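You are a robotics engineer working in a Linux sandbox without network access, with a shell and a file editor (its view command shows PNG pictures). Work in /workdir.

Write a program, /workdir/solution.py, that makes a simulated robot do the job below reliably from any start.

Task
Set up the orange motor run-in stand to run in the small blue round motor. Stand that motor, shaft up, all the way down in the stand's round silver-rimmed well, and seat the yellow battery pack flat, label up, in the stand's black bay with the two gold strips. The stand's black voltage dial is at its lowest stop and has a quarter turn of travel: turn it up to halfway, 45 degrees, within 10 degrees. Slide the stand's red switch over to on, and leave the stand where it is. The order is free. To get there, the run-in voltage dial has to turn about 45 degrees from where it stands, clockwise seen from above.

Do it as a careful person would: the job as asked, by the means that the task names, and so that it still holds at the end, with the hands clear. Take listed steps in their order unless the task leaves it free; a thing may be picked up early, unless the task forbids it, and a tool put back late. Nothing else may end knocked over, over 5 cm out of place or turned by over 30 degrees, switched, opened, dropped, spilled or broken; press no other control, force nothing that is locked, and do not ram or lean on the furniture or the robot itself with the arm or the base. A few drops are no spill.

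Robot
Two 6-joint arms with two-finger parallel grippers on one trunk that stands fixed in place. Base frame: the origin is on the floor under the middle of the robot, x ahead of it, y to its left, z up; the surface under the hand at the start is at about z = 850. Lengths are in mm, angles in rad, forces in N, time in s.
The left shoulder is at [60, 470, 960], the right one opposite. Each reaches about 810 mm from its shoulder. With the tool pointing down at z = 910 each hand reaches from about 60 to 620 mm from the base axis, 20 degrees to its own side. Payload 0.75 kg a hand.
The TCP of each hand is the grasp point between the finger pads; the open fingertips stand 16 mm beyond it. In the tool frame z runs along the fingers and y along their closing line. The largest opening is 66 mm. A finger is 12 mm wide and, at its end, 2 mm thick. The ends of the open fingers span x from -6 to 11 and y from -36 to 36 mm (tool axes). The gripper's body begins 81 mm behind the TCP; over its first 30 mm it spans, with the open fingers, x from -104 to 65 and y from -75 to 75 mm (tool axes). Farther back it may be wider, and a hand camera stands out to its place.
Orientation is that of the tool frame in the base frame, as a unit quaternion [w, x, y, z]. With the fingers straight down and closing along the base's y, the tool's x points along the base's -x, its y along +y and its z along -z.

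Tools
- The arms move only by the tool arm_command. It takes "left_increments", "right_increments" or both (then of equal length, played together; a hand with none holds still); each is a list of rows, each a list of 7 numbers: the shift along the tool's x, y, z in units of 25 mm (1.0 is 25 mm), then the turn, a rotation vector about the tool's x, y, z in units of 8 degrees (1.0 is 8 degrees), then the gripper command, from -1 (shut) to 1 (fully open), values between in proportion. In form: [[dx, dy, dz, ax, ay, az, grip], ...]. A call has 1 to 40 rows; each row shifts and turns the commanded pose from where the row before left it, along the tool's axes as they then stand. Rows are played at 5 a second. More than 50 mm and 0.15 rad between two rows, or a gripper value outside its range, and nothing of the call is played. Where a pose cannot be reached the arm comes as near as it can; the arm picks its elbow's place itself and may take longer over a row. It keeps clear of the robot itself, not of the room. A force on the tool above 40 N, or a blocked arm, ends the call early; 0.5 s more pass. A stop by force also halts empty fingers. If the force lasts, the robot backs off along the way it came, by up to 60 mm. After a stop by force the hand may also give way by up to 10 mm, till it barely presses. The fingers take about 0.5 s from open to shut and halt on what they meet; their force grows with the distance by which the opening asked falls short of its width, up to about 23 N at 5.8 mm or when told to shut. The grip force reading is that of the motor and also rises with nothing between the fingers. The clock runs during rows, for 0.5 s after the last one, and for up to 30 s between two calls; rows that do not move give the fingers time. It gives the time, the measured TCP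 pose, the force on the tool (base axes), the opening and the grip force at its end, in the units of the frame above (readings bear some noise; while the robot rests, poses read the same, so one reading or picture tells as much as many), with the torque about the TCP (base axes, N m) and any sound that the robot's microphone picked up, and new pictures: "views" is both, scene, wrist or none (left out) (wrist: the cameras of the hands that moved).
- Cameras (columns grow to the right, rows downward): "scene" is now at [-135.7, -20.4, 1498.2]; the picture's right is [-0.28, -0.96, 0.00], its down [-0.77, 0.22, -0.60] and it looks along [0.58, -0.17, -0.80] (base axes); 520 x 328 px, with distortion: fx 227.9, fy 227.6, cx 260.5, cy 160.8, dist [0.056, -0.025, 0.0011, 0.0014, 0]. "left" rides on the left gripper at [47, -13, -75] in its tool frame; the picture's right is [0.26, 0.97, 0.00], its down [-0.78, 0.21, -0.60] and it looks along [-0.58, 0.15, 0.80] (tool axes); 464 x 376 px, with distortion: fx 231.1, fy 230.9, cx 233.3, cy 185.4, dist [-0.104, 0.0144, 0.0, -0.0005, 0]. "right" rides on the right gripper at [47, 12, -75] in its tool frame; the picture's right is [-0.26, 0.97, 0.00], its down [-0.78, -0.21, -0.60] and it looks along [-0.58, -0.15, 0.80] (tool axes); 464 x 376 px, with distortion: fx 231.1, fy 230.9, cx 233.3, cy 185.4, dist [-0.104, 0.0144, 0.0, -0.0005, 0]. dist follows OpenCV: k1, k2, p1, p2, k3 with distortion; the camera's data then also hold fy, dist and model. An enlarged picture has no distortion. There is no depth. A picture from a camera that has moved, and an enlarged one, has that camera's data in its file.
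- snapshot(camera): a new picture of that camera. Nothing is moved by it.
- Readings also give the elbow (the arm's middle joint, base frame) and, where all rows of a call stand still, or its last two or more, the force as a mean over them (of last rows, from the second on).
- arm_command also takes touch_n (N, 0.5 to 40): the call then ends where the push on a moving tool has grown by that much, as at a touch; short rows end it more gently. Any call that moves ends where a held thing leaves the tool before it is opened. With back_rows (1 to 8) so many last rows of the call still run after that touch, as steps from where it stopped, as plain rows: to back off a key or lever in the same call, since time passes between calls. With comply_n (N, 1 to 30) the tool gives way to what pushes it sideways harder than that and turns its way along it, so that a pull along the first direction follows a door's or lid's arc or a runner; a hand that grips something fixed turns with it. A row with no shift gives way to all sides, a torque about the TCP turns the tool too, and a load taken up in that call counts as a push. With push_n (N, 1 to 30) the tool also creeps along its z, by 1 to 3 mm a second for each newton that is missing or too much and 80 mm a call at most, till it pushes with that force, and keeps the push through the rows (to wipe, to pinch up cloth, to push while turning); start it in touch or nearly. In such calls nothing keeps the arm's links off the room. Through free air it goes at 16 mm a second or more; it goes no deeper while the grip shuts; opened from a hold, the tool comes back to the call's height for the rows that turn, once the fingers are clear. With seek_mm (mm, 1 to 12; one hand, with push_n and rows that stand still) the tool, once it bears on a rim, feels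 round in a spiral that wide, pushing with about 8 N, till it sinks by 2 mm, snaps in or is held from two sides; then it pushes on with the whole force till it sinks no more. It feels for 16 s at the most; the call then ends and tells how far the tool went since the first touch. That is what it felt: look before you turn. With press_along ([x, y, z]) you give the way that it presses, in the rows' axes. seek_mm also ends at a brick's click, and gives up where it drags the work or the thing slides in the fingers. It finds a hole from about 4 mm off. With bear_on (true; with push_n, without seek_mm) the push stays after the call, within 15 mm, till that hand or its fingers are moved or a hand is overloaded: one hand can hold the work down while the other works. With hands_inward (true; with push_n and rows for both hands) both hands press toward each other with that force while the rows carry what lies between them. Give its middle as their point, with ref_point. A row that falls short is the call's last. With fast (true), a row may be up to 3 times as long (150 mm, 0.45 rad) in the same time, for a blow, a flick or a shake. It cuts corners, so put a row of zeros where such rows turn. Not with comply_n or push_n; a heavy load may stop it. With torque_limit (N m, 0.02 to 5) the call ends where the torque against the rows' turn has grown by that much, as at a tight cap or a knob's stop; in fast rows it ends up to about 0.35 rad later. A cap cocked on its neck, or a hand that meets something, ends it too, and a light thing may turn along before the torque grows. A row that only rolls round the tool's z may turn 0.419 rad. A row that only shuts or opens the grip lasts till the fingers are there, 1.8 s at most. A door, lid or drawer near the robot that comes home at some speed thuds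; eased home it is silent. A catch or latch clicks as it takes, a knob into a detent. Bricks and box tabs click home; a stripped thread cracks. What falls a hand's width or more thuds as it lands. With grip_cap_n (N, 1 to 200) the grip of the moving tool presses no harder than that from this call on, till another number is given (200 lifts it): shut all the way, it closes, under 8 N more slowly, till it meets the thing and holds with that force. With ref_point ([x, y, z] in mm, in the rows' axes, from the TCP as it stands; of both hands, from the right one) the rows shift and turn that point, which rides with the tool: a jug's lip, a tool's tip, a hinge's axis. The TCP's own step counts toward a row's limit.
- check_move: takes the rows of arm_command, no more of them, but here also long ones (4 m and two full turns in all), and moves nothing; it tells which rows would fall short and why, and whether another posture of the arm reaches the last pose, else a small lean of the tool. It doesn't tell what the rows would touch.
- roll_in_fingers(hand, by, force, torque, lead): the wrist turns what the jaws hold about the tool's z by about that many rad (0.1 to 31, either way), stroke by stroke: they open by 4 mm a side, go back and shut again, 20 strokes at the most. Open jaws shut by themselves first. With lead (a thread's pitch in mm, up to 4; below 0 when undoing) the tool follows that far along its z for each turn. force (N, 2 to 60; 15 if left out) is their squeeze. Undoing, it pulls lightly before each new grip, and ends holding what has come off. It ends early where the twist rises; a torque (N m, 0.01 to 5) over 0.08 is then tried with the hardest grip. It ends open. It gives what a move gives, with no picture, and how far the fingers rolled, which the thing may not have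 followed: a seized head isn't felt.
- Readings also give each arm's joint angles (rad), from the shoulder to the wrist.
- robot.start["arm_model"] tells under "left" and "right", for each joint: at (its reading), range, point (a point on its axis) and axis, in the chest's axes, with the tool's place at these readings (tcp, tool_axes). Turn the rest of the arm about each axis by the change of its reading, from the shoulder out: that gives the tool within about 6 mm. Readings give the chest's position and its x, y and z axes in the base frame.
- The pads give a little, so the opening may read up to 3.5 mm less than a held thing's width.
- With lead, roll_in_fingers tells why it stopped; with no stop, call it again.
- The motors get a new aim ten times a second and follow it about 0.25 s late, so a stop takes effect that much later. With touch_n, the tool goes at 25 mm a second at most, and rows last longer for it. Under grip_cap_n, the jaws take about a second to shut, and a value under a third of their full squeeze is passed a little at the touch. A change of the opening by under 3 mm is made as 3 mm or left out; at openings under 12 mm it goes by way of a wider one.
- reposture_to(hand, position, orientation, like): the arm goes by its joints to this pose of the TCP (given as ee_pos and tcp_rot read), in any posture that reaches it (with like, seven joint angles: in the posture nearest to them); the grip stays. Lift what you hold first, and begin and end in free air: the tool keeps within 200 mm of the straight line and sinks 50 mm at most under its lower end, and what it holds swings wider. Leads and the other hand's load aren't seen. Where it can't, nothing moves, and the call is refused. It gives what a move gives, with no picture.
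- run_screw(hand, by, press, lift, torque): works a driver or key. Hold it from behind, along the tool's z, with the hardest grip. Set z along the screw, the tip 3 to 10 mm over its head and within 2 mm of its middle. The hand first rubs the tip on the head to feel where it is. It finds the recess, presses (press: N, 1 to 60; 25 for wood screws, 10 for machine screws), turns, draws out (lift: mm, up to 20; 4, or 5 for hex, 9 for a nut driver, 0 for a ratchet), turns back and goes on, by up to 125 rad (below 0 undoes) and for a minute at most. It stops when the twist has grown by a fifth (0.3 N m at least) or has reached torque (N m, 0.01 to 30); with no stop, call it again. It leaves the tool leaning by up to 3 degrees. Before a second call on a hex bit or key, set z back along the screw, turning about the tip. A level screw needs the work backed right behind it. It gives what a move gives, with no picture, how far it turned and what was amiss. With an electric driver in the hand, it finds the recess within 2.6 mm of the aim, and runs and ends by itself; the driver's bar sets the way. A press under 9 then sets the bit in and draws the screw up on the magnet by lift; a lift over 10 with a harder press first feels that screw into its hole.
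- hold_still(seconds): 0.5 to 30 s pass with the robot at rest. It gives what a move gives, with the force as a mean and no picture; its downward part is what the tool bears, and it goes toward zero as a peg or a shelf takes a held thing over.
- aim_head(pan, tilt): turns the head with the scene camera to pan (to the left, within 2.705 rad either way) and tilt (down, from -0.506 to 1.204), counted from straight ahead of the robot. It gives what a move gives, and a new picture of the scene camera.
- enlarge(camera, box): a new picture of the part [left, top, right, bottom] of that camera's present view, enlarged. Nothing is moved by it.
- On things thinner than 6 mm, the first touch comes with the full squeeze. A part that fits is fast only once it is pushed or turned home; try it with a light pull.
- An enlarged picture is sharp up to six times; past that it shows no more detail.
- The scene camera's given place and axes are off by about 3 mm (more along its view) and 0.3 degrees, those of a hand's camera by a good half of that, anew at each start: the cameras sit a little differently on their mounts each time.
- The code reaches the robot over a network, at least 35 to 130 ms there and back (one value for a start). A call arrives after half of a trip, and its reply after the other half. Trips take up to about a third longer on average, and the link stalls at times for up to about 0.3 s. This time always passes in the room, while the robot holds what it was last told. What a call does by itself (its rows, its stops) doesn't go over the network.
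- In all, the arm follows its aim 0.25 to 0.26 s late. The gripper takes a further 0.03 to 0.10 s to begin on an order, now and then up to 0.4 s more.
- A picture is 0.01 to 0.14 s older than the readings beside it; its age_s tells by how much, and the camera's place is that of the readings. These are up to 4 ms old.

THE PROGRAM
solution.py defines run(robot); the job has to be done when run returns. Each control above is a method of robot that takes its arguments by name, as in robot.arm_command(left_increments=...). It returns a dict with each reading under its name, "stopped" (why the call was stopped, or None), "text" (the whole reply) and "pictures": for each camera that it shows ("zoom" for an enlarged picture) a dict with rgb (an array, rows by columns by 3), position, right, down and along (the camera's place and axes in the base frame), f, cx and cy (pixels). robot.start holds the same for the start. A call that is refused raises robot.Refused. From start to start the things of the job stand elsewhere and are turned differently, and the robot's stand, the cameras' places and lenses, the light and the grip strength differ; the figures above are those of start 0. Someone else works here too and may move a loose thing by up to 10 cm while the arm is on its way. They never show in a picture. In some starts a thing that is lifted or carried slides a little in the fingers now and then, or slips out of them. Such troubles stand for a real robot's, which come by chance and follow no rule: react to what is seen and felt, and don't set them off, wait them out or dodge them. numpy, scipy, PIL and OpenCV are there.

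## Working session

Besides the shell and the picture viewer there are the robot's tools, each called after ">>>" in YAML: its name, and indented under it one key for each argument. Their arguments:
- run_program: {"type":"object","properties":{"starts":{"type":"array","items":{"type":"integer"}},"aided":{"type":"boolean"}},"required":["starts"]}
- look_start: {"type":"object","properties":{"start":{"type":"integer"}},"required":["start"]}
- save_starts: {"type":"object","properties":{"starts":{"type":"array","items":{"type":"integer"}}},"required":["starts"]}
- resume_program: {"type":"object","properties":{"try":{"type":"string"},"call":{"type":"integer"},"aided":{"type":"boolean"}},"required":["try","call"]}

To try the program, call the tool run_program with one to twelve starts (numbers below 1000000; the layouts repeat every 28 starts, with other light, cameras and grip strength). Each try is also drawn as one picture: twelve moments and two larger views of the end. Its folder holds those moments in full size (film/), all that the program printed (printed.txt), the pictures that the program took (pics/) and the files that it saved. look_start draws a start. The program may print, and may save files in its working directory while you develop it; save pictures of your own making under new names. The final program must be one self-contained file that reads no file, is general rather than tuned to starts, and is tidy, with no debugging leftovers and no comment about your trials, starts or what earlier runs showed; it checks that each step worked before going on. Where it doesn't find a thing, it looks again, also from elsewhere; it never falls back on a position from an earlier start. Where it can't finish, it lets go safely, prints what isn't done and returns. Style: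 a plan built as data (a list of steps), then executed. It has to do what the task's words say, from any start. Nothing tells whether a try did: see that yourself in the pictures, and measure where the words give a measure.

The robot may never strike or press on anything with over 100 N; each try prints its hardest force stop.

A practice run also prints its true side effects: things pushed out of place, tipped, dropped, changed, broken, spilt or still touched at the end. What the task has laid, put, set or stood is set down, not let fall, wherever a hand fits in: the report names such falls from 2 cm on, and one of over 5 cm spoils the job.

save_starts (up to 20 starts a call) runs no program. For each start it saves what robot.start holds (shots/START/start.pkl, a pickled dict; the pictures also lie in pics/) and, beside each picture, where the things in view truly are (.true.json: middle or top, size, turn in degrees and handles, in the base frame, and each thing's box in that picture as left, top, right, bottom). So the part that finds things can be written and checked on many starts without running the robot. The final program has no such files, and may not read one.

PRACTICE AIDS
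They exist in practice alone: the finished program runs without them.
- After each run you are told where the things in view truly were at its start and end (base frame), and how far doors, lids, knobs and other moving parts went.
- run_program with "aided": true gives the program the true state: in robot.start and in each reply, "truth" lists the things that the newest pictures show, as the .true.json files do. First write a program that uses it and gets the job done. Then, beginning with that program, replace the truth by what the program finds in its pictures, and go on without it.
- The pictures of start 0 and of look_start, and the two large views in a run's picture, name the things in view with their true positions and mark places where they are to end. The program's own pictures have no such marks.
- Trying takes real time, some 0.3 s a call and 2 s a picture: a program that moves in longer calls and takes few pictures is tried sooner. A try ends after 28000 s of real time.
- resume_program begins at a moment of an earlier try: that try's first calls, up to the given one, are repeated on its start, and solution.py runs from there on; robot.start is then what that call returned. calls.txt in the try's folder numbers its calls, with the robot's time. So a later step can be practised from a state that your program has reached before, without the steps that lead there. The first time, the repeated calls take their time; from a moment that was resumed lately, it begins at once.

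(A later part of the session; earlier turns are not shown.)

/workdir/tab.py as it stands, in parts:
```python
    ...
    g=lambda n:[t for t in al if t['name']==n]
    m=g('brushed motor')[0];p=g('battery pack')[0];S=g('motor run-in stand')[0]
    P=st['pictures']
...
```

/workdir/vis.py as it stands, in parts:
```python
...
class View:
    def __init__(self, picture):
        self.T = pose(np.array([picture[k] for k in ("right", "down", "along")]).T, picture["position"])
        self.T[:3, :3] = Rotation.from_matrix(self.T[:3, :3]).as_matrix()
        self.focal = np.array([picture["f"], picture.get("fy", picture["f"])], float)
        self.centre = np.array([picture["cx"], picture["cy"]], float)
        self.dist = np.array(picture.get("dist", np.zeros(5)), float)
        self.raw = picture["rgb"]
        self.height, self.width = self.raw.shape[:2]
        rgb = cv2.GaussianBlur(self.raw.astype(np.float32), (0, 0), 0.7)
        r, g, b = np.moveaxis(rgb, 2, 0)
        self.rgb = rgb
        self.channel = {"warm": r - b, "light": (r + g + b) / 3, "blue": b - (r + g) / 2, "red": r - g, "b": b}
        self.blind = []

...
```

View /workdir/v/a.png

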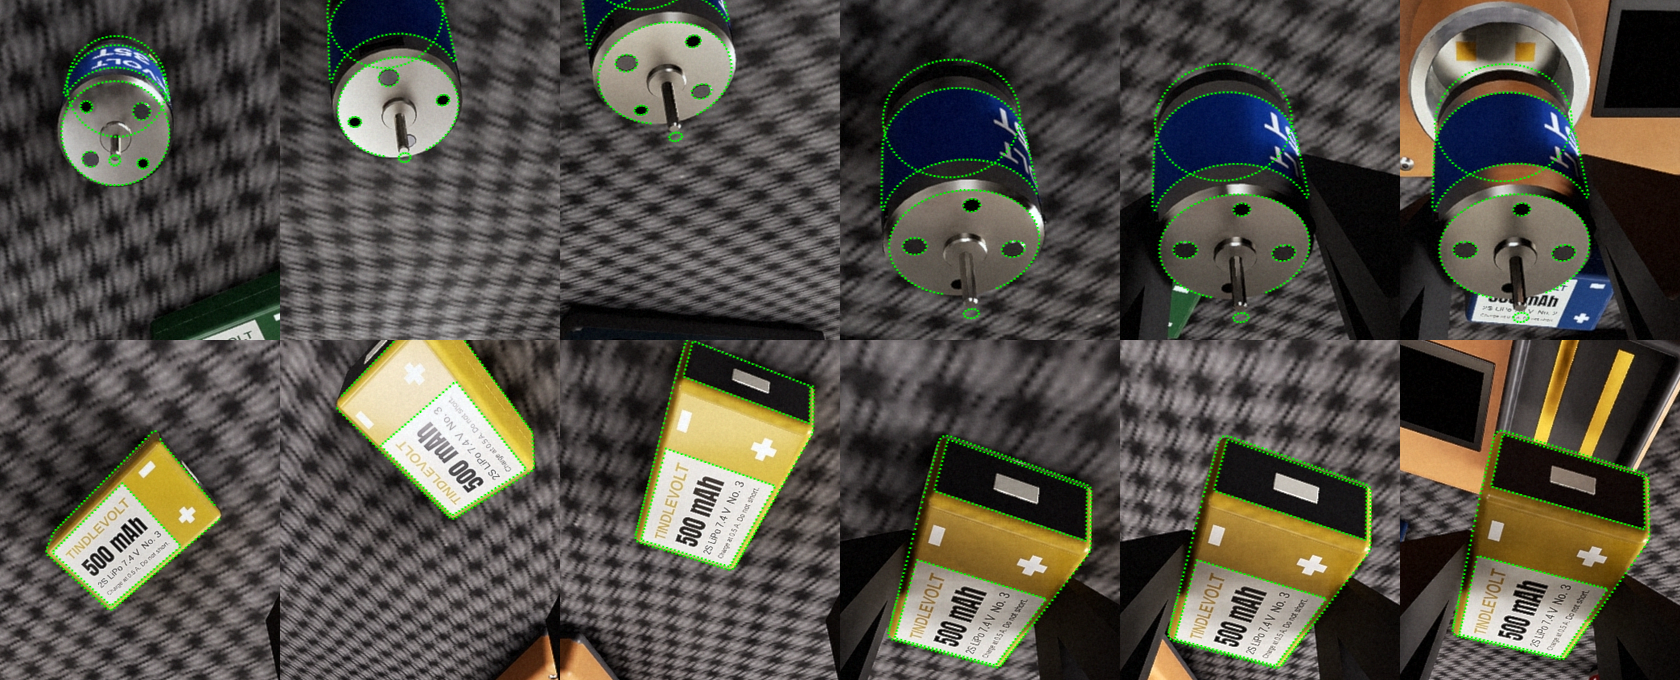

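```bash
cd /workdir; mkdir -p src; cat > src/a_vision.py <<'E'
"""Sets up the motor run-in stand: motor in the well, pack in the bay, dial to halfway, switch on.

The head camera finds the things. The hands are then steered by their own cameras: outline models of the
stand, the motor and the pack are laid on each picture, so that the arm's own errors drop out.
Poses are 4 x 4 matrices, lengths are in mm, and angles are in degrees except those of the joints.
"""
from collections import namedtuple

import cv2
import numpy as np
from scipy.ndimage import map_coordinates
from scipy.spatial.transform import Rotation

TABLE = 850.0


class Trouble(Exception):
    """A step did not work out; it can be tried again."""


# ---------------------------------------------------------------- geometry

inv = np.linalg.inv
norm = np.linalg.norm


def pose(rotation=None, position=(0, 0, 0)):
    T = np.eye(4)
    T[:3, :3] = np.eye(3) if rotation is None else rotation
    T[:3, 3] = position
    return T


def shift(x=0.0, y=0.0, z=0.0):
    return pose(None, (x, y, z))


def about(axis, radians):
    return cv2.Rodrigues(np.asarray(axis, float) * radians)[0]


def turn(axis, degrees):
    return pose(about(np.eye(3)["xyz".index(axis)], np.radians(degrees)))


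def rotation_vector(matrix):
    return Rotation.from_matrix(matrix[:3, :3]).as_rotvec()


def apply(T, points):
    return np.asarray(points, float) @ T[:3, :3].T + T[:3, 3]


def nudge(T, step):
    return pose(about(step[3:], 1) @ T[:3, :3], T[:3, 3] + step[:3])


def angle_between(u, v):
    return np.arctan2(norm(np.cross(u, v)), u @ v)


def angle_about(axis, u, v):
    return np.arctan2(axis @ np.cross(u, v), u @ v - (axis @ u) * (axis @ v))


def tilt(T):
    return np.degrees(np.arccos(np.clip(T[2, 2], -1, 1)))


def spun_like(T, other):
    """T, turned about its own z axis to face the way that the other pose does."""
    return T @ turn("z", np.degrees(angle_about(T[:3, 2], T[:3, 0], other[:3, 0])))


def box(x, y, half_x, half_y, *heights):
    return np.array([(x + i * half_x, y + j * half_y, z) for z in heights for i in (-1, 1) for j in (-1, 1)], float)


def ring(x, y, radius, *heights):
    a = np.linspace(0, 2 * np.pi, 40, endpoint=False)
    return np.vstack([np.c_[x + radius * np.cos(a), y + radius * np.sin(a), np.full(len(a), z)] for z in heights])


def rounded_box(half_x, half_y, low, high, radius):
    a, e = np.meshgrid(np.radians([0, 30, 60, 90]), np.radians([0, 22, 45, 68, 90]))
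    corner = np.c_[half_x - radius + radius * (np.cos(a) * np.cos(e)).ravel(),
                   half_y - radius + radius * (np.sin(a) * np.cos(e)).ravel(),
                   high - radius + radius * np.sin(e).ravel()]
    corner = np.vstack([corner, corner[:4] * [1, 1, 0] + [0, 0, low]])
    return np.vstack([corner * [i, j, 1] for i in (-1, 1) for j in (-1, 1)])


# ---------------------------------------------------------------- pictures

HUES = {"orange": (12, 48, 0.25), "yellow": (40, 70, 0.30), "blue": (205, 250, 0.42), "any": (0, 360, 0.42)}


def white_balance(picture):
    """Gains that make the grey parts of a whole picture grey."""
    rgb = cv2.blur(picture["rgb"], (5, 5)).reshape(-1, 3).astype(np.float32)
    level = rgb.mean(1)
    grey = rgb[(level > 30) & (level < 220) & (np.ptp(rgb, axis=1) < 0.35 * level)]
    if len(grey) < 100:
        return np.ones(3, np.float32)
    return 1 / np.median(grey / grey.mean(1, keepdims=True), 0)


class View:
    """A picture with its camera. `blind` lists solids that hide what lies behind them."""

    def __init__(self, picture, gains=None, blind=()):
        axes = np.array([picture[k] for k in ("right", "down", "along")]).T
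        self.T = pose(Rotation.from_matrix(axes).as_matrix(), picture["position"])
        self.focal = np.array([picture["f"], picture.get("fy", picture["f"])], float)
        self.centre = np.array([picture["cx"], picture["cy"]], float)
        self.dist = np.array(picture.get("dist", np.zeros(5)), float)
        self.size = np.array(picture["rgb"].shape[1::-1])
        self.gains = white_balance(picture) if gains is None else gains
        self.blind = list(blind)
        self.rgb = cv2.GaussianBlur(picture["rgb"].astype(np.float32), (0, 0), 0.7) * self.gains
        r, g, b = np.moveaxis(self.rgb, 2, 0)
        self.channel = {"warm": r - b, "light": (r + g + b) / 3, "blue": 2 * b - r - g, "red": r - g}

    def flat(self, points):
        local = (np.asarray(points, float) - self.T[:3, 3]) @ self.T[:3, :3]
        return local[..., :2] / np.maximum(local[..., 2:], 1.0)

    def project(self, points):
        flat = self.flat(points)
        x, y = flat[..., 0], flat[..., 1]
        k1, k2, p1, p2, k3 = self.dist
        rr = np.minimum(x * x + y * y, 3.0)
        gain = 1 + rr * (k1 + rr * (k2 + rr * k3))
        bent = np.stack([x * gain + 2 * p1 * x * y + p2 * (rr + 2 * x * x),
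                         y * gain + 2 * p2 * x * y + p1 * (rr + 2 * y * y)], -1)
        return bent * self.focal + self.centre

    def on_level(self, pixels, height):
        """Where the rays through the pixels meet a level plane."""
        flat = (np.asarray(pixels, float).reshape(-1, 1, 2) - self.centre) / self.focal
        flat = cv2.undistortPoints(flat, np.eye(3), self.dist)[:, 0]
        rays = np.c_[flat, np.ones(len(flat))] @ self.T[:3, :3].T
        return self.T[:3, 3] + rays * (height - self.T[2, 3]) / np.minimum(rays[:, 2:], -0.02)

    def scale(self, point):
        """Pixels per mm at a point."""
        return self.focal[0] / norm(point - self.T[:3, 3])

    def sample(self, name, pixels):
        return map_coordinates(self.channel[name], [pixels[..., 1], pixels[..., 0]], order=1, mode="nearest")

    def shows(self, pixels, margin=3):
        return ((pixels >= margin) & (pixels <= self.size - 1 - margin)).all(-1)

    def outline(self, solid):
        """Those of a convex solid's points that make up its outline, in order."""
        return solid[cv2.convexHull(self.flat(solid).astype(np.float32) * 1000, returnPoints=False)[:, 0]]

    def depth_inside(self, solid, points):
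        """How many pixels inside a solid's outline the points appear (negative: outside)."""
        corners = self.flat(self.outline(solid))
        sides = np.roll(corners, -1, 0) - corners
        inward = np.c_[-sides[:, 1], sides[:, 0]] / (norm(sides, axis=1)[:, None] + 1e-12)
        return (self.flat(points) @ inward.T - (corners * inward).sum(1)).min(1) * self.focal[0]

    def paint(self, solid, without=()):
        """The mask of a solid's outline, less those of others."""
        mask = np.zeros(self.size[::-1], np.uint8)
        for part, value in [(solid, 1)] + [(part, 0) for part in without]:
            corners = np.clip(self.project(self.outline(part)), -3000, 3000)
            cv2.fillPoly(mask, [np.round(corners * 8).astype(np.int32)], value, shift=3)
        return mask > 0

    def mask(self, colour):
        low, high, saturation = HUES[colour]
        h, s, v = np.moveaxis(cv2.cvtColor(self.rgb, cv2.COLOR_RGB2HSV), 2, 0)
        return (h >= low) & (h <= high) & (s > saturation) & (s * v > 16)

    def patches(self, colour, height, smallest, largest, gap=2.5):
        """Patches of a colour, each as its place on a level plane and its pixels; areas are in square mm."""
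        mask = self.mask(colour).astype(np.uint8)
        middle = self.on_level(self.size / 2, height)[0]
        reach = int(np.clip(round(gap * self.scale(middle)), 1, 8))
        count, labels = cv2.connectedComponents(cv2.dilate(mask, np.ones((reach + 1, reach + 1), np.uint8)))
        labels *= mask
        found = []
        for label in np.nonzero(np.bincount(labels.ravel(), minlength=count)[1:] >= 6)[0] + 1:
            pixels = np.argwhere(labels == label)[:, ::-1]
            place = self.on_level(pixels.mean(0), height)[0]
            if smallest <= len(pixels) / self.scale(place) ** 2 <= largest:
                found.append((place, pixels))
        return found


# The outline of a convex solid that has more (sign 1) or less (sign -1) of a colour than what is round it.
Edge = namedtuple("Edge", "solid colour sign within hidden_by weight", defaults=((), (), 1.0))


def edge_points(view, T, edge, spacing=4.0):
    """Points along the visible part of an outline, with their pixels and outward normals."""
    corners = view.outline(apply(T, edge.solid))
    closed = np.vstack([corners, corners[:1]])
    run = np.r_[0, np.cumsum(norm(np.diff(view.flat(closed), axis=0), axis=1))] * view.focal[0]
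    count = int(np.clip(run[-1] / spacing, 12, 300))
    at = (np.arange(count) + 0.4) * run[-1] / count
    k = np.clip(np.searchsorted(run, at) - 1, 0, len(corners) - 1)
    side = closed[k + 1] - closed[k]
    points = closed[k] + side * ((at - run[k]) / (run[k + 1] - run[k] + 1e-9))[:, None]
    pixels = view.project(points)
    along = view.project(points + side * 0.01) - pixels
    along /= norm(along, axis=1)[:, None] + 1e-12
    keep = view.shows(pixels) & (np.abs(view.flat(points)).max(1) < 1.5)
    for solid in edge.within:
        keep &= view.depth_inside(apply(T, solid), points) > 1.5
    for solid in [apply(T, solid) for solid in edge.hidden_by] + view.blind:
        keep &= view.depth_inside(solid, points) < -2.5
    return points[keep], pixels[keep], np.c_[along[:, 1], -along[:, 0]][keep]


def find_edges(view, T, edges, reach):
    """Searches across the outlines; gives their points, where these were found, normals and weights."""
    steps = np.arange(-reach - 1.5, reach + 1.6, 0.5)
    offsets = steps[2:-2]
    found = []
    for edge in edges:
        points, pixels, normals = edge_points(view, T, edge)
        lines = pixels[:, None] + steps[None, :, None] * normals[:, None]
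        aside = np.c_[-normals[:, 1], normals[:, 0]][:, None]
        profile = sum(view.sample(edge.colour, lines + k * aside) for k in (-1, 0, 1)) / 3
        drop = edge.sign * (profile[:, :-4] - profile[:, 4:])
        best = np.argmax(drop[:, 1:-1] * np.exp(-0.5 * (offsets[1:-1] / (reach + 1)) ** 2), 1) + 1
        rows = np.arange(len(points))
        for _ in range(2):
            best = np.clip(best + np.argmax([drop[rows, best + k] for k in (-1, 0, 1)], 0) - 1, 1, len(offsets) - 2)
        a, b, c = (drop[rows, best + k] for k in (-1, 0, 1))
        offset = offsets[best] + 0.25 * np.clip((a - c) / np.minimum(a - 2 * b + c, -1e-6), -2, 2)
        weight = edge.weight * np.clip((b - 5) / 15, 0, 1) * (b >= np.maximum(a, c))
        found.append((points, pixels + offset[:, None] * normals, normals, weight))
    return [np.concatenate(column) for column in zip(*found)]


def fit(view, guess, edges_from, reaches, loose, start=None):
    """Lays a model's outlines on a picture; gives its pose and the share of the outlines that agree.

    `reaches` are the search widths (pixels) of the passes, `loose` is how far the guess may be off:
    sideways and in height (mm), in tilt and in heading (degrees).
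    """
    T = guess if start is None else start
    prior = 1 / np.square(np.r_[loose[0], loose[0], loose[1], np.radians([loose[2], loose[2], loose[3]])])
    probes = np.diag([0.1] * 3 + [1e-3] * 3)
    for reach in reaches:
        points, pixels, normals, weight = find_edges(view, T, edges_from(apply(inv(T), view.T[:3, 3])), reach)
        if len(points) < 15:
            return T, 0.0
        local = apply(inv(T), points)

        def miss(P):
            return ((view.project(apply(P, local)) - pixels) * normals).sum(1)

        for narrowing in (1.0, 0.5, 0.3):
            error = miss(T)
            slope = np.stack([(miss(nudge(T, d)) - error) / d.sum() for d in probes], 1)
            w = weight / (1 + (error / (narrowing * reach)) ** 2) ** 2
            off = np.r_[T[:3, 3] - guess[:3, 3], rotation_vector(T @ inv(guess))]
            T = nudge(T, -np.linalg.solve(slope.T @ (slope * w[:, None]) + np.diag(prior),
                                          slope.T @ (w * error) + prior * off))
    return T, float(np.mean((np.abs(miss(T)) < 1.5) & (weight > 0.05)))
E
cat > src/b_models.py <<'E'


# ---------------------------------------------------------------- the things

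class Stand:
    """Origin: under its middle. x is to the right and y away from someone who reads its lettering."""
    HALF = np.array([75.0, 55.0])
    PLATE, TOP = 26.0, 43.0
    DIAL, SWITCH, TRAVEL = (4.0, -26.0), (-47.0, -28.6), 8.0
    body = rounded_box(75, 54.9, 6.7, PLATE, 4.1)
    display = box(0, 22, 25.85, 13.8, 25.6, 26)
    bay = rounded_box(19.75, 28.75, PLATE, 36.8, 1) + [-50, 14, 0]
    mouth = box(-50, 14, 17, 26, 36.8)
    well = ring(48, 20, 17, PLATE, 41.6)
    dial = ring(*DIAL, 10.8, PLATE, 42.1)
    slot = box(-43, SWITCH[1], 8.95, 4.5, PLATE)
    knob = rounded_box(3.9, 3.7, PLATE, 34, 0.8) + [*SWITCH, 0]
    knob_way = np.vstack([knob, knob + [TRAVEL, 0, 0]])

    def edges(self, eye):
        tall = [self.bay, self.well, self.dial]
        return [Edge(self.body, "warm", 1, (), tall + [self.knob_way]),
                Edge(self.display, "warm", -1, [self.body], tall),
                Edge(self.bay, "warm", -1, [self.body], [self.display, self.dial, self.knob_way, self.slot]),
                Edge(self.dial, "warm", -1, [self.body], [self.display, self.bay, self.well]),
                Edge(self.well[40:], "warm", -1, [self.body], [self.display, self.dial]),
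                Edge(ring(*self.DIAL, 6.7, 42.1), "light", 1),
                Edge(box(-57, 14, 2.1, 20.1, 27.6), "warm", 1, [self.mouth]),
                Edge(box(-43, 14, 2.1, 20.1, 27.6), "warm", 1, [self.mouth])]

    def pointer(self, view, T):
        """The direction of the dial's white pointer, anticlockwise from the stand's x."""
        angles = np.arange(0.0, 360.0, 1.0)
        rays = np.c_[np.cos(np.radians(angles)), np.sin(np.radians(angles)), np.zeros(len(angles))]
        light = sum(view.sample("light", view.project(apply(T, rays * radius + [*self.DIAL, 42.3])))
                    for radius in (8.0, 8.6, 9.2)) / 3
        light -= np.median(light)
        if light.max() < 15:
            raise Trouble("the dial's pointer can't be seen")
        near = np.argmax(light) + np.arange(-10, 11)
        return float(np.average(near, weights=np.maximum(light[near % 360] - light.max() / 2, 0)))

    def slider(self, view, T):
        """How far the red switch stands from off."""
        places = np.arange(-2.0, self.TRAVEL + 2.1, 0.2)
        contrast = []
        for place in places:
            _, pixels, normals = edge_points(view, T @ shift(place), Edge(self.knob, "red", 1), 2.0)
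            drop = view.sample("red", pixels - 1.5 * normals) - view.sample("red", pixels + 1.5 * normals)
            contrast.append(drop.mean() if len(drop) > 8 else 0.0)
        if max(contrast) < 15:
            raise Trouble("the switch can't be seen")
        return float(places[np.argmax(contrast)])


class Motor:
    """Origin: under its middle, with z along the shaft."""
    name, colour, round = "motor", "blue", True
    seat, seat_depth = shift(48, 20, Stand.PLATE), 16.0
    height, radius, grip_above = 31.0, 12.0, 18.0
    patch_area = (40, 620)
    solid = ring(0, 0, 12, 0, height)
    sleeve = ring(0, 0, 12.1, 8.0, 26.0)
    head = ring(0, 0, 12.1, 26.0, height)
    foot = ring(0, 0, 12.1, 0, 8.0)
    shaft = ring(0, 0, 3, height, 42)
    rests = [np.eye(4)] + [turn("z", a) @ shift(-15, 0, 12) @ turn("y", 90) for a in range(0, 360, 20)]

    def coloured(self, eye):
        """The solid that shows the thing's colour from there, and those that cover some of it."""
        return self.sleeve, [self.head] if eye[2] > 26 else [self.foot] if eye[2] < 8 else []

    def edges(self, eye):
        sleeve, covers = self.coloured(eye)
        return [Edge(sleeve, "blue", 1, (), covers)] + [Edge(cover, "blue", -1, [sleeve]) for cover in covers]

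    def fine_edges(self, eye):
        if eye[2] < self.height + 0.25 * norm(eye):
            return self.edges(eye)
        holes = [ring(0, s * 7.5, 1.8, self.height) for s in (-1, 1)]
        holes += [ring(s * 8.55, 0, 1.2, self.height) for s in (-1, 1)]
        return (self.edges(eye) + [Edge(hole, "light", -1, (), [self.shaft]) for hole in holes]
                + [Edge(ring(0, 0, 11.35, self.height), "light", 1, (), [self.shaft], 0.1)])

    def refine(self, view, guess, T, loose):
        """A closer fit that uses the holes in the top as well."""
        angles = np.arange(0, 180, 2)
        holes = [apply(T @ turn("z", a), [(8.55, 0, self.height), (-8.55, 0, self.height)]) for a in angles]
        spin = turn("z", angles[np.argmin(view.sample("light", view.project(holes)).sum(1))])
        T, _ = fit(view, guess @ spin, self.fine_edges, (6, 4, 3), (*loose[:3], 20), T @ spin)
        return spun_like(T, guess)


class Pack:
    """Origin: under its middle, with z out of the label and y towards the terminal end."""
    name, colour, round = "battery pack", "yellow", False
    seat, seat_depth = shift(-50, 14, 28), 9.0
    height, radius, grip_above = 17.0, 28.0, 8.0
    patch_area = (200, 2200)
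    solid = rounded_box(15, 24.2, 0.5, height, 1.5)
    label = box(0, -6.5, 13.2, 15.5, height)
    end = np.array([(x, 24.2, z) for x in (-13.55, 13.55) for z in (1.5, 15)])
    rests = [turn("z", a) @ rest for a in range(0, 360, 15) for rest in (
        np.eye(4), shift(z=17) @ turn("y", 180),
        shift(-8.5, 0, 15) @ turn("y", 90), shift(8.5, 0, 15) @ turn("y", -90),
        shift(0, 8.5, 24) @ turn("x", 90), shift(0, -8.5, 24) @ turn("x", -90))]

    def coloured(self, eye):
        return self.solid, [self.label] * int(eye[2] > self.height + 5) + [self.end] * int(eye[1] > 24)

    def edges(self, eye):
        solid, covers = self.coloured(eye)
        return ([Edge(solid, "warm", 1, (), [cover for cover in covers if cover is self.end])]
                + [Edge(cover, "warm", -1, [solid]) for cover in covers])

    def refine(self, view, guess, T, loose):
        return T


STAND, MOTOR, PACK = Stand(), Motor(), Pack()


def painted(view, thing, T):
    solid, covers = thing.coloured(apply(inv(T), view.T[:3, 3]))
    return view.paint(apply(T, solid), [apply(T, cover) for cover in covers])


def overlap(a, b):
    return (a & b).sum() / max((a | b).sum(), 1)


def patch_mask(view, pixels):
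    mask = np.zeros(view.size[::-1], bool)
    mask[pixels[:, 1], pixels[:, 0]] = True
    return mask


def laid_on(view, thing, T, pixels):
    """T, shifted level so that the thing's coloured part is centred on the pixels."""
    for _ in range(2):
        middle = apply(T, (0, 0, thing.height / 2))
        shown = np.argwhere(painted(view, thing, T))[:, ::-1]
        whole = len(shown) and view.shows(shown, 1).all()
        here, there = view.on_level([shown.mean(0) if whole else view.project(middle), pixels.mean(0)], middle[2])
        T = shift(*(there - here)) @ T
    return T


def recognise(view, thing, place, pixels, level=TABLE):
    """The resting pose of the thing that best explains a patch of its colour, and how well it does."""
    patch = patch_mask(view, pixels)
    poses = [laid_on(view, thing, shift(*place[:2], level) @ rest, pixels) for rest in thing.rests]
    poses.sort(key=lambda T: -overlap(painted(view, thing, T), patch))
    upright = [T for T in poses if tilt(T) < 1]
    best = []
    for T in poses[:4] + upright[:2]:
        T, share = fit(view, T, thing.edges, (6, 4, 3), (10, 1, 0.2, 15))
        best.append(((share + overlap(painted(view, thing, T), patch)) / 2, T))
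    return max(best, key=lambda pair: pair[0])
E
cat > solution.py <<'E'
import numpy as np, pickle
from scipy.spatial.transform import Rotation as Rot
def R_of(q): return Rot.from_quat([q[1],q[2],q[3],q[0]]).as_matrix()
def rows_to(p0,R0,p1,grip=1,n=12):
    return [list(R0.T@(np.array(p1)-p0)/n/25)+[0,0,0,grip]]*n
def run(robot):
    s=robot.start
    robot.arm_command(**{h+'_increments':rows_to(np.array(s[h+'_ee_pos']),R_of(s[h+'_tcp_rot']),[230,k*400,1100]) for h,k in (('left',1),('right',-1))})
    r=robot.aim_head(pan=0,tilt=0.9)
    p=r['pictures']['scene']; R=np.array([p['right'],p['down'],p['along']]).T
    def px(P):
        c=(np.array(P)-p['position'])@R; return c[:2]/c[2]*p['f']+[p['cx'],p['cy']]
    log=dict(scene=p,truth=r['truth'],tiles=[],close=[])
    for y in (200,-260):
        u,v=px([380,y,860]); k=p['f']/228
        log['tiles'].append(robot.enlarge(camera='scene',box=[int(u-90*k),int(v-57*k),int(u+90*k),int(v+57*k)])['pictures']['zoom'])
    g=lambda n:[t for t in r['truth'] if t['name']==n]
    for t in g('brushed motor')[:1]+g('battery pack')[:2]+g('motor run-in stand'):
        u,v=px(t['centre'])
        log['close'].append((t,robot.enlarge(camera='scene',box=[int(u-43),int(v-27),int(u+44),int(v+28)])['pictures']['zoom']))
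    pickle.dump(log,open('log.pkl','wb'))
E
```

```text
(no output)
```

>>> run_program:
  starts: [2,4,5,6,7,10]
  aided: true

```text
start 2: the program ran to its end; ended at 5 s after 7 calls; force stops 0; side effects: none; picture: runs/008_start2/film.png
truly, at the start (base frame, mm): brushed motor middle [304.0, -233.0, 866.0], turned 101.0 degrees; run-in stand motor well top [420.0, -98.0, 876.0], turned -90.0 degrees; battery pack middle [291.0, -13.0, 858.0], turned 178.0 degrees; run-in stand pack bay top [414.0, 0.0, 878.0], turned -90.0 degrees; run-in voltage dial middle [374.0, -54.0, 884.0], turned to 0.0 degrees (shut 0.0, open 90.0); run-in stand switch middle [371.0, -3.0, 880.0], slid to 0.0 (shut 0.0, open 8.0); motor run-in stand middle [400.0, -50.0, 871.0], turned -90.0 degrees; battery pack middle [515.0, -80.0, 858.0], turned -10.0 degrees; brushed motor middle [590.0, 80.0, 866.0], turned -90.0 degrees; battery pack middle [580.0, -50.0, 858.0], turned -82.0 degrees; battery pack middle [520.0, -350.0, 858.0], turned -20.0 degrees; cross wrench middle [615.0, 221.0, 854.0], turned -104.0 degrees; charger mode dial middle [620.0, -220.0, 894.0], turned to 0.0 degrees (shut 0.0, open 90.0)
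truly, at the end (base frame, mm): brushed motor middle [304.0, -233.0, 866.0], turned 101.0 degrees; run-in stand motor well top [420.0, -98.0, 876.0], turned -90.0 degrees; battery pack middle [291.0, -13.0, 858.0], turned 178.0 degrees; run-in stand pack bay top [414.0, 0.0, 878.0], turned -90.0 degrees; run-in voltage dial middle [374.0, -54.0, 884.0], turned to 0.0 degrees (shut 0.0, open 90.0); run-in stand switch middle [371.0, -3.0, 880.0], slid to 0.0 (shut 0.0, open 8.0); battery pack middle [520.0, -350.0, 858.0], turned -20.0 degrees; ribbed front wheel middle [540.0, 400.0, 877.0], turned 0.0 degrees; front suspension arm middle [538.0, 437.0, 875.0], turned to -0.1 degrees (shut -2.0, open 11.0); front suspension arm middle [536.0, 514.0, 875.0], turned to -0.1 degrees (shut -2.0, open 11.0); ribbed front wheel middle [538.0, 548.0, 877.0], turned -3.0 degrees; steering bellcrank middle [565.0, 466.0, 872.0], turned to -0.0 degrees (shut -25.0, open 25.0)
truly, parts that move: run-in voltage dial turns from 0 (shut) to 90 (open) degrees: 0 at the start, 0 to 0 on the way, 0 at the end; run-in stand switch slides from 0 (shut) to 8 (open) mm: 0 at the start, 0 to 0 on the way, 0 at the end; charger mode dial turns from 0 (shut) to 90 (open) degrees: 0 at the start, 0 to 0 on the way, 0 at the end; front suspension arm turns from -2 (shut) to 11 (open) degrees: -0.1 at the start, -0.1 to -0.1 on the way, -0.1 at the end; steering bellcrank turns from -25 (shut) to 25 (open) degrees: -0 at the start, -0 to -0 on the way, -0 at the end; front suspension arm turns from -2 (shut) to 11 (open) degrees: -0.1 at the start, -0.1 to -0.1 on the way, -0.1 at the end; front suspension arm turns from -2 (shut) to 11 (open) degrees: -0.1 at the start, -0.1 to -0.1 on the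 way, -0.1 at the end; tie rod slides from -7 (shut) to 7 (open) mm: -0 at the start, -0 to -0 on the way, -0 at the end

start 4: the program ran to its end; ended at 5 s after 8 calls; force stops 0; side effects: none; picture: runs/008_start4/film.png
truly, at the start (base frame, mm): brushed motor middle [301.0, -261.0, 866.0], turned 135.0 degrees; run-in stand motor well top [420.0, -148.0, 876.0], turned -90.0 degrees; battery pack middle [342.0, 185.0, 858.0], turned 54.0 degrees; run-in stand pack bay top [414.0, -50.0, 878.0], turned -90.0 degrees; run-in voltage dial middle [374.0, -104.0, 884.0], turned to 0.0 degrees (shut 0.0, open 90.0); run-in stand switch middle [372.0, -53.0, 880.0], slid to 0.0 (shut 0.0, open 8.0); motor run-in stand middle [400.0, -100.0, 871.0], turned -90.0 degrees; battery pack middle [515.0, -130.0, 858.0], turned -10.0 degrees; battery pack middle [580.0, -100.0, 858.0], turned -82.0 degrees; battery pack middle [520.0, -400.0, 858.0], turned -20.0 degrees; charger mode dial middle [620.0, -270.0, 894.0], turned to 0.0 degrees (shut 0.0, open 90.0); charger start key middle [622.0, -308.0, 888.0], slid to -0.0 (shut 0.0, open 2.0); brushed motor middle [590.0, 30.0, 866.0], turned -90.0 degrees; pack charger middle [640.0, -260.0, 873.0], turned -90.0 degrees; cross wrench middle [615.0, 171.0, 854.0], turned -104.0 degrees
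truly, at the end (base frame, mm): brushed motor middle [301.0, -261.0, 866.0], turned 135.0 degrees; run-in stand motor well top [420.0, -148.0, 876.0], turned -90.0 degrees; battery pack middle [342.0, 185.0, 858.0], turned 54.0 degrees; run-in stand pack bay top [414.0, -50.0, 878.0], turned -90.0 degrees; run-in voltage dial middle [374.0, -104.0, 884.0], turned to 0.0 degrees (shut 0.0, open 90.0); run-in stand switch middle [372.0, -53.0, 880.0], slid to 0.0 (shut 0.0, open 8.0); battery pack middle [520.0, -400.0, 858.0], turned -20.0 degrees; front suspension arm middle [538.0, 387.0, 875.0], turned to -0.1 degrees (shut -2.0, open 11.0); front suspension arm middle [536.0, 464.0, 875.0], turned to -0.1 degrees (shut -2.0, open 11.0); ribbed front wheel middle [540.0, 350.0, 877.0], turned 0.0 degrees; ribbed front wheel middle [538.0, 498.0, 877.0], turned -3.0 degrees; motor run-in stand middle [400.0, -100.0, 871.0], turned -90.0 degrees
truly, parts that move: run-in voltage dial turns from 0 (shut) to 90 (open) degrees: 0 at the start, 0 to 0 on the way, 0 at the end; run-in stand switch slides from 0 (shut) to 8 (open) mm: 0 at the start, 0 to 0 on the way, 0 at the end; charger mode dial turns from 0 (shut) to 90 (open) degrees: 0 at the start, 0 to 0 on the way, 0 at the end; charger start key slides from 0 (shut) to 2 (open) mm: -0 at the start, -0 to -0 on the way, -0 at the end; front suspension arm turns from -2 (shut) to 11 (open) degrees: -0.1 at the start, -0.1 to -0.1 on the way, -0.1 at the end; front suspension arm turns from -2 (shut) to 11 (open) degrees: -0.1 at the start, -0.1 to -0.1 on the way, -0.1 at the end; steering knuckle turns from -25 (shut) to 25 (open) degrees: -0 at the start, -0 to -0 on the way, -0 at the end; tie rod slides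 from -7 (shut) to 7 (open) mm: -0 at the start, -0 to -0 on the way, -0 at the end

start 5: the program ran to its end; ended at 5 s after 7 calls; force stops 0; side effects: none; picture: runs/008_start5/film.png
truly, at the start (base frame, mm): brushed motor middle [334.0, -161.0, 866.0], turned -71.0 degrees; run-in stand motor well top [420.0, -98.0, 876.0], turned -90.0 degrees; battery pack middle [273.0, 117.0, 858.0], turned 44.0 degrees; run-in stand pack bay top [414.0, 0.0, 878.0], turned -90.0 degrees; run-in voltage dial middle [374.0, -54.0, 884.0], turned to 0.0 degrees (shut 0.0, open 90.0); run-in stand switch middle [371.0, -3.0, 880.0], slid to 0.0 (shut 0.0, open 8.0); motor run-in stand middle [400.0, -50.0, 871.0], turned -90.0 degrees; battery pack middle [515.0, -80.0, 858.0], turned -10.0 degrees; brushed motor middle [590.0, 80.0, 866.0], turned -90.0 degrees; battery pack middle [580.0, -50.0, 858.0], turned -82.0 degrees; charger mode dial middle [620.0, -220.0, 894.0], turned to 0.0 degrees (shut 0.0, open 90.0); battery pack middle [520.0, -350.0, 858.0], turned -20.0 degrees; charger start key middle [622.0, -258.0, 888.0], slid to -0.0 (shut 0.0, open 2.0); cross wrench middle [615.0, 221.0, 854.0], turned -104.0 degrees
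truly, at the end (base frame, mm): brushed motor middle [334.0, -161.0, 866.0], turned -71.0 degrees; run-in stand motor well top [420.0, -98.0, 876.0], turned -90.0 degrees; battery pack middle [273.0, 117.0, 858.0], turned 44.0 degrees; run-in stand pack bay top [414.0, 0.0, 878.0], turned -90.0 degrees; run-in voltage dial middle [374.0, -54.0, 884.0], turned to 0.0 degrees (shut 0.0, open 90.0); run-in stand switch middle [371.0, -3.0, 880.0], slid to 0.0 (shut 0.0, open 8.0); ribbed front wheel middle [540.0, 400.0, 877.0], turned 0.0 degrees; battery pack middle [520.0, -350.0, 858.0], turned -20.0 degrees; front suspension arm middle [538.0, 437.0, 875.0], turned to -0.1 degrees (shut -2.0, open 11.0); front suspension arm middle [536.0, 514.0, 875.0], turned to -0.1 degrees (shut -2.0, open 11.0); ribbed front wheel middle [538.0, 548.0, 877.0], turned -3.0 degrees
truly, parts that move: run-in voltage dial turns from 0 (shut) to 90 (open) degrees: 0 at the start, 0 to 0 on the way, 0 at the end; run-in stand switch slides from 0 (shut) to 8 (open) mm: 0 at the start, 0 to 0 on the way, 0 at the end; charger mode dial turns from 0 (shut) to 90 (open) degrees: 0 at the start, 0 to 0 on the way, 0 at the end; charger start key slides from 0 (shut) to 2 (open) mm: -0 at the start, -0 to -0 on the way, -0 at the end; front suspension arm turns from -2 (shut) to 11 (open) degrees: -0.1 at the start, -0.1 to -0.1 on the way, -0.1 at the end; front suspension arm turns from -2 (shut) to 11 (open) degrees: -0.1 at the start, -0.1 to -0.1 on the way, -0.1 at the end; tie rod slides from -7 (shut) to 7 (open) mm: -0 at the start, -0 to -0 on the way, -0 at the end; steering knuckle turns from -25 (shut) to 25 (open) degrees: -0 at the start, -0 to -0 on the way, -0 at the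 end

start 6: the program ran to its end; ended at 5 s after 7 calls; force stops 0; side effects: none; picture: runs/008_start6/film.png
truly, at the start (base frame, mm): brushed motor middle [446.0, -175.0, 866.0], turned 113.0 degrees; run-in stand motor well top [470.0, -98.0, 876.0], turned -90.0 degrees; battery pack middle [423.0, 202.0, 858.0], turned -62.0 degrees; run-in stand pack bay top [464.0, 0.0, 878.0], turned -90.0 degrees; run-in voltage dial middle [424.0, -54.0, 884.0], turned to 0.0 degrees (shut 0.0, open 90.0); run-in stand switch middle [422.0, -3.0, 880.0], slid to 0.0 (shut 0.0, open 8.0); motor run-in stand middle [450.0, -50.0, 871.0], turned -90.0 degrees; battery pack middle [565.0, -80.0, 858.0], turned -10.0 degrees; brushed motor middle [640.0, 80.0, 866.0], turned -90.0 degrees; battery pack middle [630.0, -50.0, 858.0], turned -82.0 degrees
truly, at the end (base frame, mm): brushed motor middle [446.0, -175.0, 866.0], turned 113.0 degrees; run-in stand motor well top [470.0, -98.0, 876.0], turned -90.0 degrees; battery pack middle [423.0, 202.0, 858.0], turned -62.0 degrees; run-in stand pack bay top [464.0, 0.0, 878.0], turned -90.0 degrees; run-in voltage dial middle [424.0, -54.0, 884.0], turned to 0.0 degrees (shut 0.0, open 90.0); motor shaft middle [446.0, -175.0, 887.0], turned to 0.0 degrees (shut 0.0, open 360.0); battery pack middle [570.0, -350.0, 858.0], turned -20.0 degrees; ribbed front wheel middle [590.0, 400.0, 877.0], turned 0.0 degrees; front suspension arm middle [588.0, 437.0, 875.0], turned to -0.1 degrees (shut -2.0, open 11.0); front suspension arm middle [586.0, 514.0, 875.0], turned to -0.1 degrees (shut -2.0, open 11.0); ribbed front wheel middle [588.0, 548.0, 877.0], turned -3.0 degrees
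truly, parts that move: run-in voltage dial turns from 0 (shut) to 90 (open) degrees: 0 at the start, 0 to 0 on the way, 0 at the end; run-in stand switch slides from 0 (shut) to 8 (open) mm: 0 at the start, 0 to 0 on the way, 0 at the end; front suspension arm turns from -2 (shut) to 11 (open) degrees: -0.1 at the start, -0.1 to -0.1 on the way, -0.1 at the end; front suspension arm turns from -2 (shut) to 11 (open) degrees: -0.1 at the start, -0.1 to -0.1 on the way, -0.1 at the end; tie rod slides from -7 (shut) to 7 (open) mm: -0 at the start, -0 to -0 on the way, -0 at the end; steering knuckle turns from -25 (shut) to 25 (open) degrees: -0 at the start, -0 to -0 on the way, -0 at the end; motor shaft turns from 0 (shut) to 360 (open) degrees: 0 at the start, 0 to 0 on the way, 0 at the end

start 7: the program ran to its end; ended at 5 s after 7 calls; force stops 0; side effects: none; picture: runs/008_start7/film.png
truly, at the start (base frame, mm): brushed motor middle [425.0, -212.0, 866.0], turned -143.0 degrees; run-in stand motor well top [470.0, -48.0, 876.0], turned -90.0 degrees; battery pack middle [409.0, 253.0, 858.0], turned -130.0 degrees; run-in stand pack bay top [464.0, 50.0, 878.0], turned -90.0 degrees; run-in voltage dial middle [424.0, -4.0, 884.0], turned to 0.0 degrees (shut 0.0, open 90.0); run-in stand switch middle [422.0, 47.0, 880.0], slid to 0.0 (shut 0.0, open 8.0); motor run-in stand middle [450.0, 0.0, 871.0], turned -90.0 degrees; battery pack middle [565.0, -30.0, 858.0], turned -10.0 degrees; brushed motor middle [640.0, 130.0, 866.0], turned -90.0 degrees; battery pack middle [630.0, 0.0, 858.0], turned -82.0 degrees; battery pack middle [570.0, -300.0, 858.0], turned -20.0 degrees
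truly, at the end (base frame, mm): brushed motor middle [425.0, -212.0, 866.0], turned -143.0 degrees; run-in stand motor well top [470.0, -48.0, 876.0], turned -90.0 degrees; battery pack middle [409.0, 253.0, 858.0], turned -130.0 degrees; run-in stand pack bay top [464.0, 50.0, 878.0], turned -90.0 degrees; run-in voltage dial middle [424.0, -4.0, 884.0], turned to 0.0 degrees (shut 0.0, open 90.0); run-in stand switch middle [422.0, 47.0, 880.0], slid to 0.0 (shut 0.0, open 8.0); motor shaft middle [425.0, -212.0, 887.0], turned to -0.0 degrees (shut 0.0, open 360.0); ribbed front wheel middle [590.0, 450.0, 877.0], turned 0.0 degrees; battery pack middle [570.0, -300.0, 858.0], turned -20.0 degrees; front suspension arm middle [588.0, 487.0, 875.0], turned to -0.1 degrees (shut -2.0, open 11.0)
truly, parts that move: run-in voltage dial turns from 0 (shut) to 90 (open) degrees: 0 at the start, 0 to 0 on the way, 0 at the end; run-in stand switch slides from 0 (shut) to 8 (open) mm: 0 at the start, 0 to 0 on the way, 0 at the end; front suspension arm turns from -2 (shut) to 11 (open) degrees: -0.1 at the start, -0.1 to -0.1 on the way, -0.1 at the end; tie rod slides from -7 (shut) to 7 (open) mm: -0 at the start, -0 to -0 on the way, -0 at the end; motor shaft turns from 0 (shut) to 360 (open) degrees: -0 at the start, -0 to -0 on the way, -0 at the end

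start 10: the program ran to its end; ended at 4 s after 7 calls; force stops 0; side effects: none; picture: runs/008_start10/film.png
truly, at the start (base frame, mm): brushed motor middle [300.0, -177.0, 866.0], turned -13.0 degrees; run-in stand motor well top [420.0, -98.0, 876.0], turned -90.0 degrees; battery pack middle [417.0, 191.0, 858.0], turned -180.0 degrees; run-in stand pack bay top [414.0, 0.0, 878.0], turned -90.0 degrees; run-in voltage dial middle [374.0, -54.0, 884.0], turned to 0.0 degrees (shut 0.0, open 90.0); run-in stand switch middle [372.0, -3.0, 880.0], slid to 0.0 (shut 0.0, open 8.0); motor run-in stand middle [400.0, -50.0, 871.0], turned -90.0 degrees; battery pack middle [515.0, -80.0, 858.0], turned -10.0 degrees; battery pack middle [520.0, -350.0, 858.0], turned -20.0 degrees; charger mode dial middle [620.0, -220.0, 894.0], turned to 0.0 degrees (shut 0.0, open 90.0); battery pack middle [580.0, -50.0, 858.0], turned -82.0 degrees; charger start key middle [622.0, -258.0, 888.0], slid to -0.0 (shut 0.0, open 2.0); brushed motor middle [590.0, 80.0, 866.0], turned -90.0 degrees; pack charger middle [640.0, -210.0, 873.0], turned -90.0 degrees; cross wrench middle [615.0, 221.0, 854.0], turned -104.0 degrees
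truly, at the end (base frame, mm): brushed motor middle [300.0, -177.0, 866.0], turned -13.0 degrees; run-in stand motor well top [420.0, -98.0, 876.0], turned -90.0 degrees; battery pack middle [417.0, 191.0, 858.0], turned -180.0 degrees; run-in stand pack bay top [414.0, 0.0, 878.0], turned -90.0 degrees; run-in voltage dial middle [374.0, -54.0, 884.0], turned to 0.0 degrees (shut 0.0, open 90.0); battery pack middle [520.0, -350.0, 858.0], turned -20.0 degrees; ribbed front wheel middle [540.0, 400.0, 877.0], turned 0.0 degrees; front suspension arm middle [538.0, 437.0, 875.0], turned to -0.1 degrees (shut -2.0, open 11.0); front suspension arm middle [536.0, 514.0, 875.0], turned to -0.1 degrees (shut -2.0, open 11.0); ribbed front wheel middle [538.0, 548.0, 877.0], turned -3.0 degrees
truly, parts that move: run-in voltage dial turns from 0 (shut) to 90 (open) degrees: 0 at the start, 0 to 0 on the way, 0 at the end; run-in stand switch slides from 0 (shut) to 8 (open) mm: 0 at the start, 0 to 0 on the way, 0 at the end; charger mode dial turns from 0 (shut) to 90 (open) degrees: 0 at the start, 0 to 0 on the way, 0 at the end; charger start key slides from 0 (shut) to 2 (open) mm: -0 at the start, -0 to -0 on the way, -0 at the end; front suspension arm turns from -2 (shut) to 11 (open) degrees: -0.1 at the start, -0.1 to -0.1 on the way, -0.1 at the end; front suspension arm turns from -2 (shut) to 11 (open) degrees: -0.1 at the start, -0.1 to -0.1 on the way, -0.1 at the end; tie rod slides from -7 (shut) to 7 (open) mm: -0 at the start, -0 to -0 on the way, -0 at the end; steering knuckle turns from -25 (shut) to 25 (open) degrees: -0 at the start, -0 to -0 on the way, -0 at the end
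```

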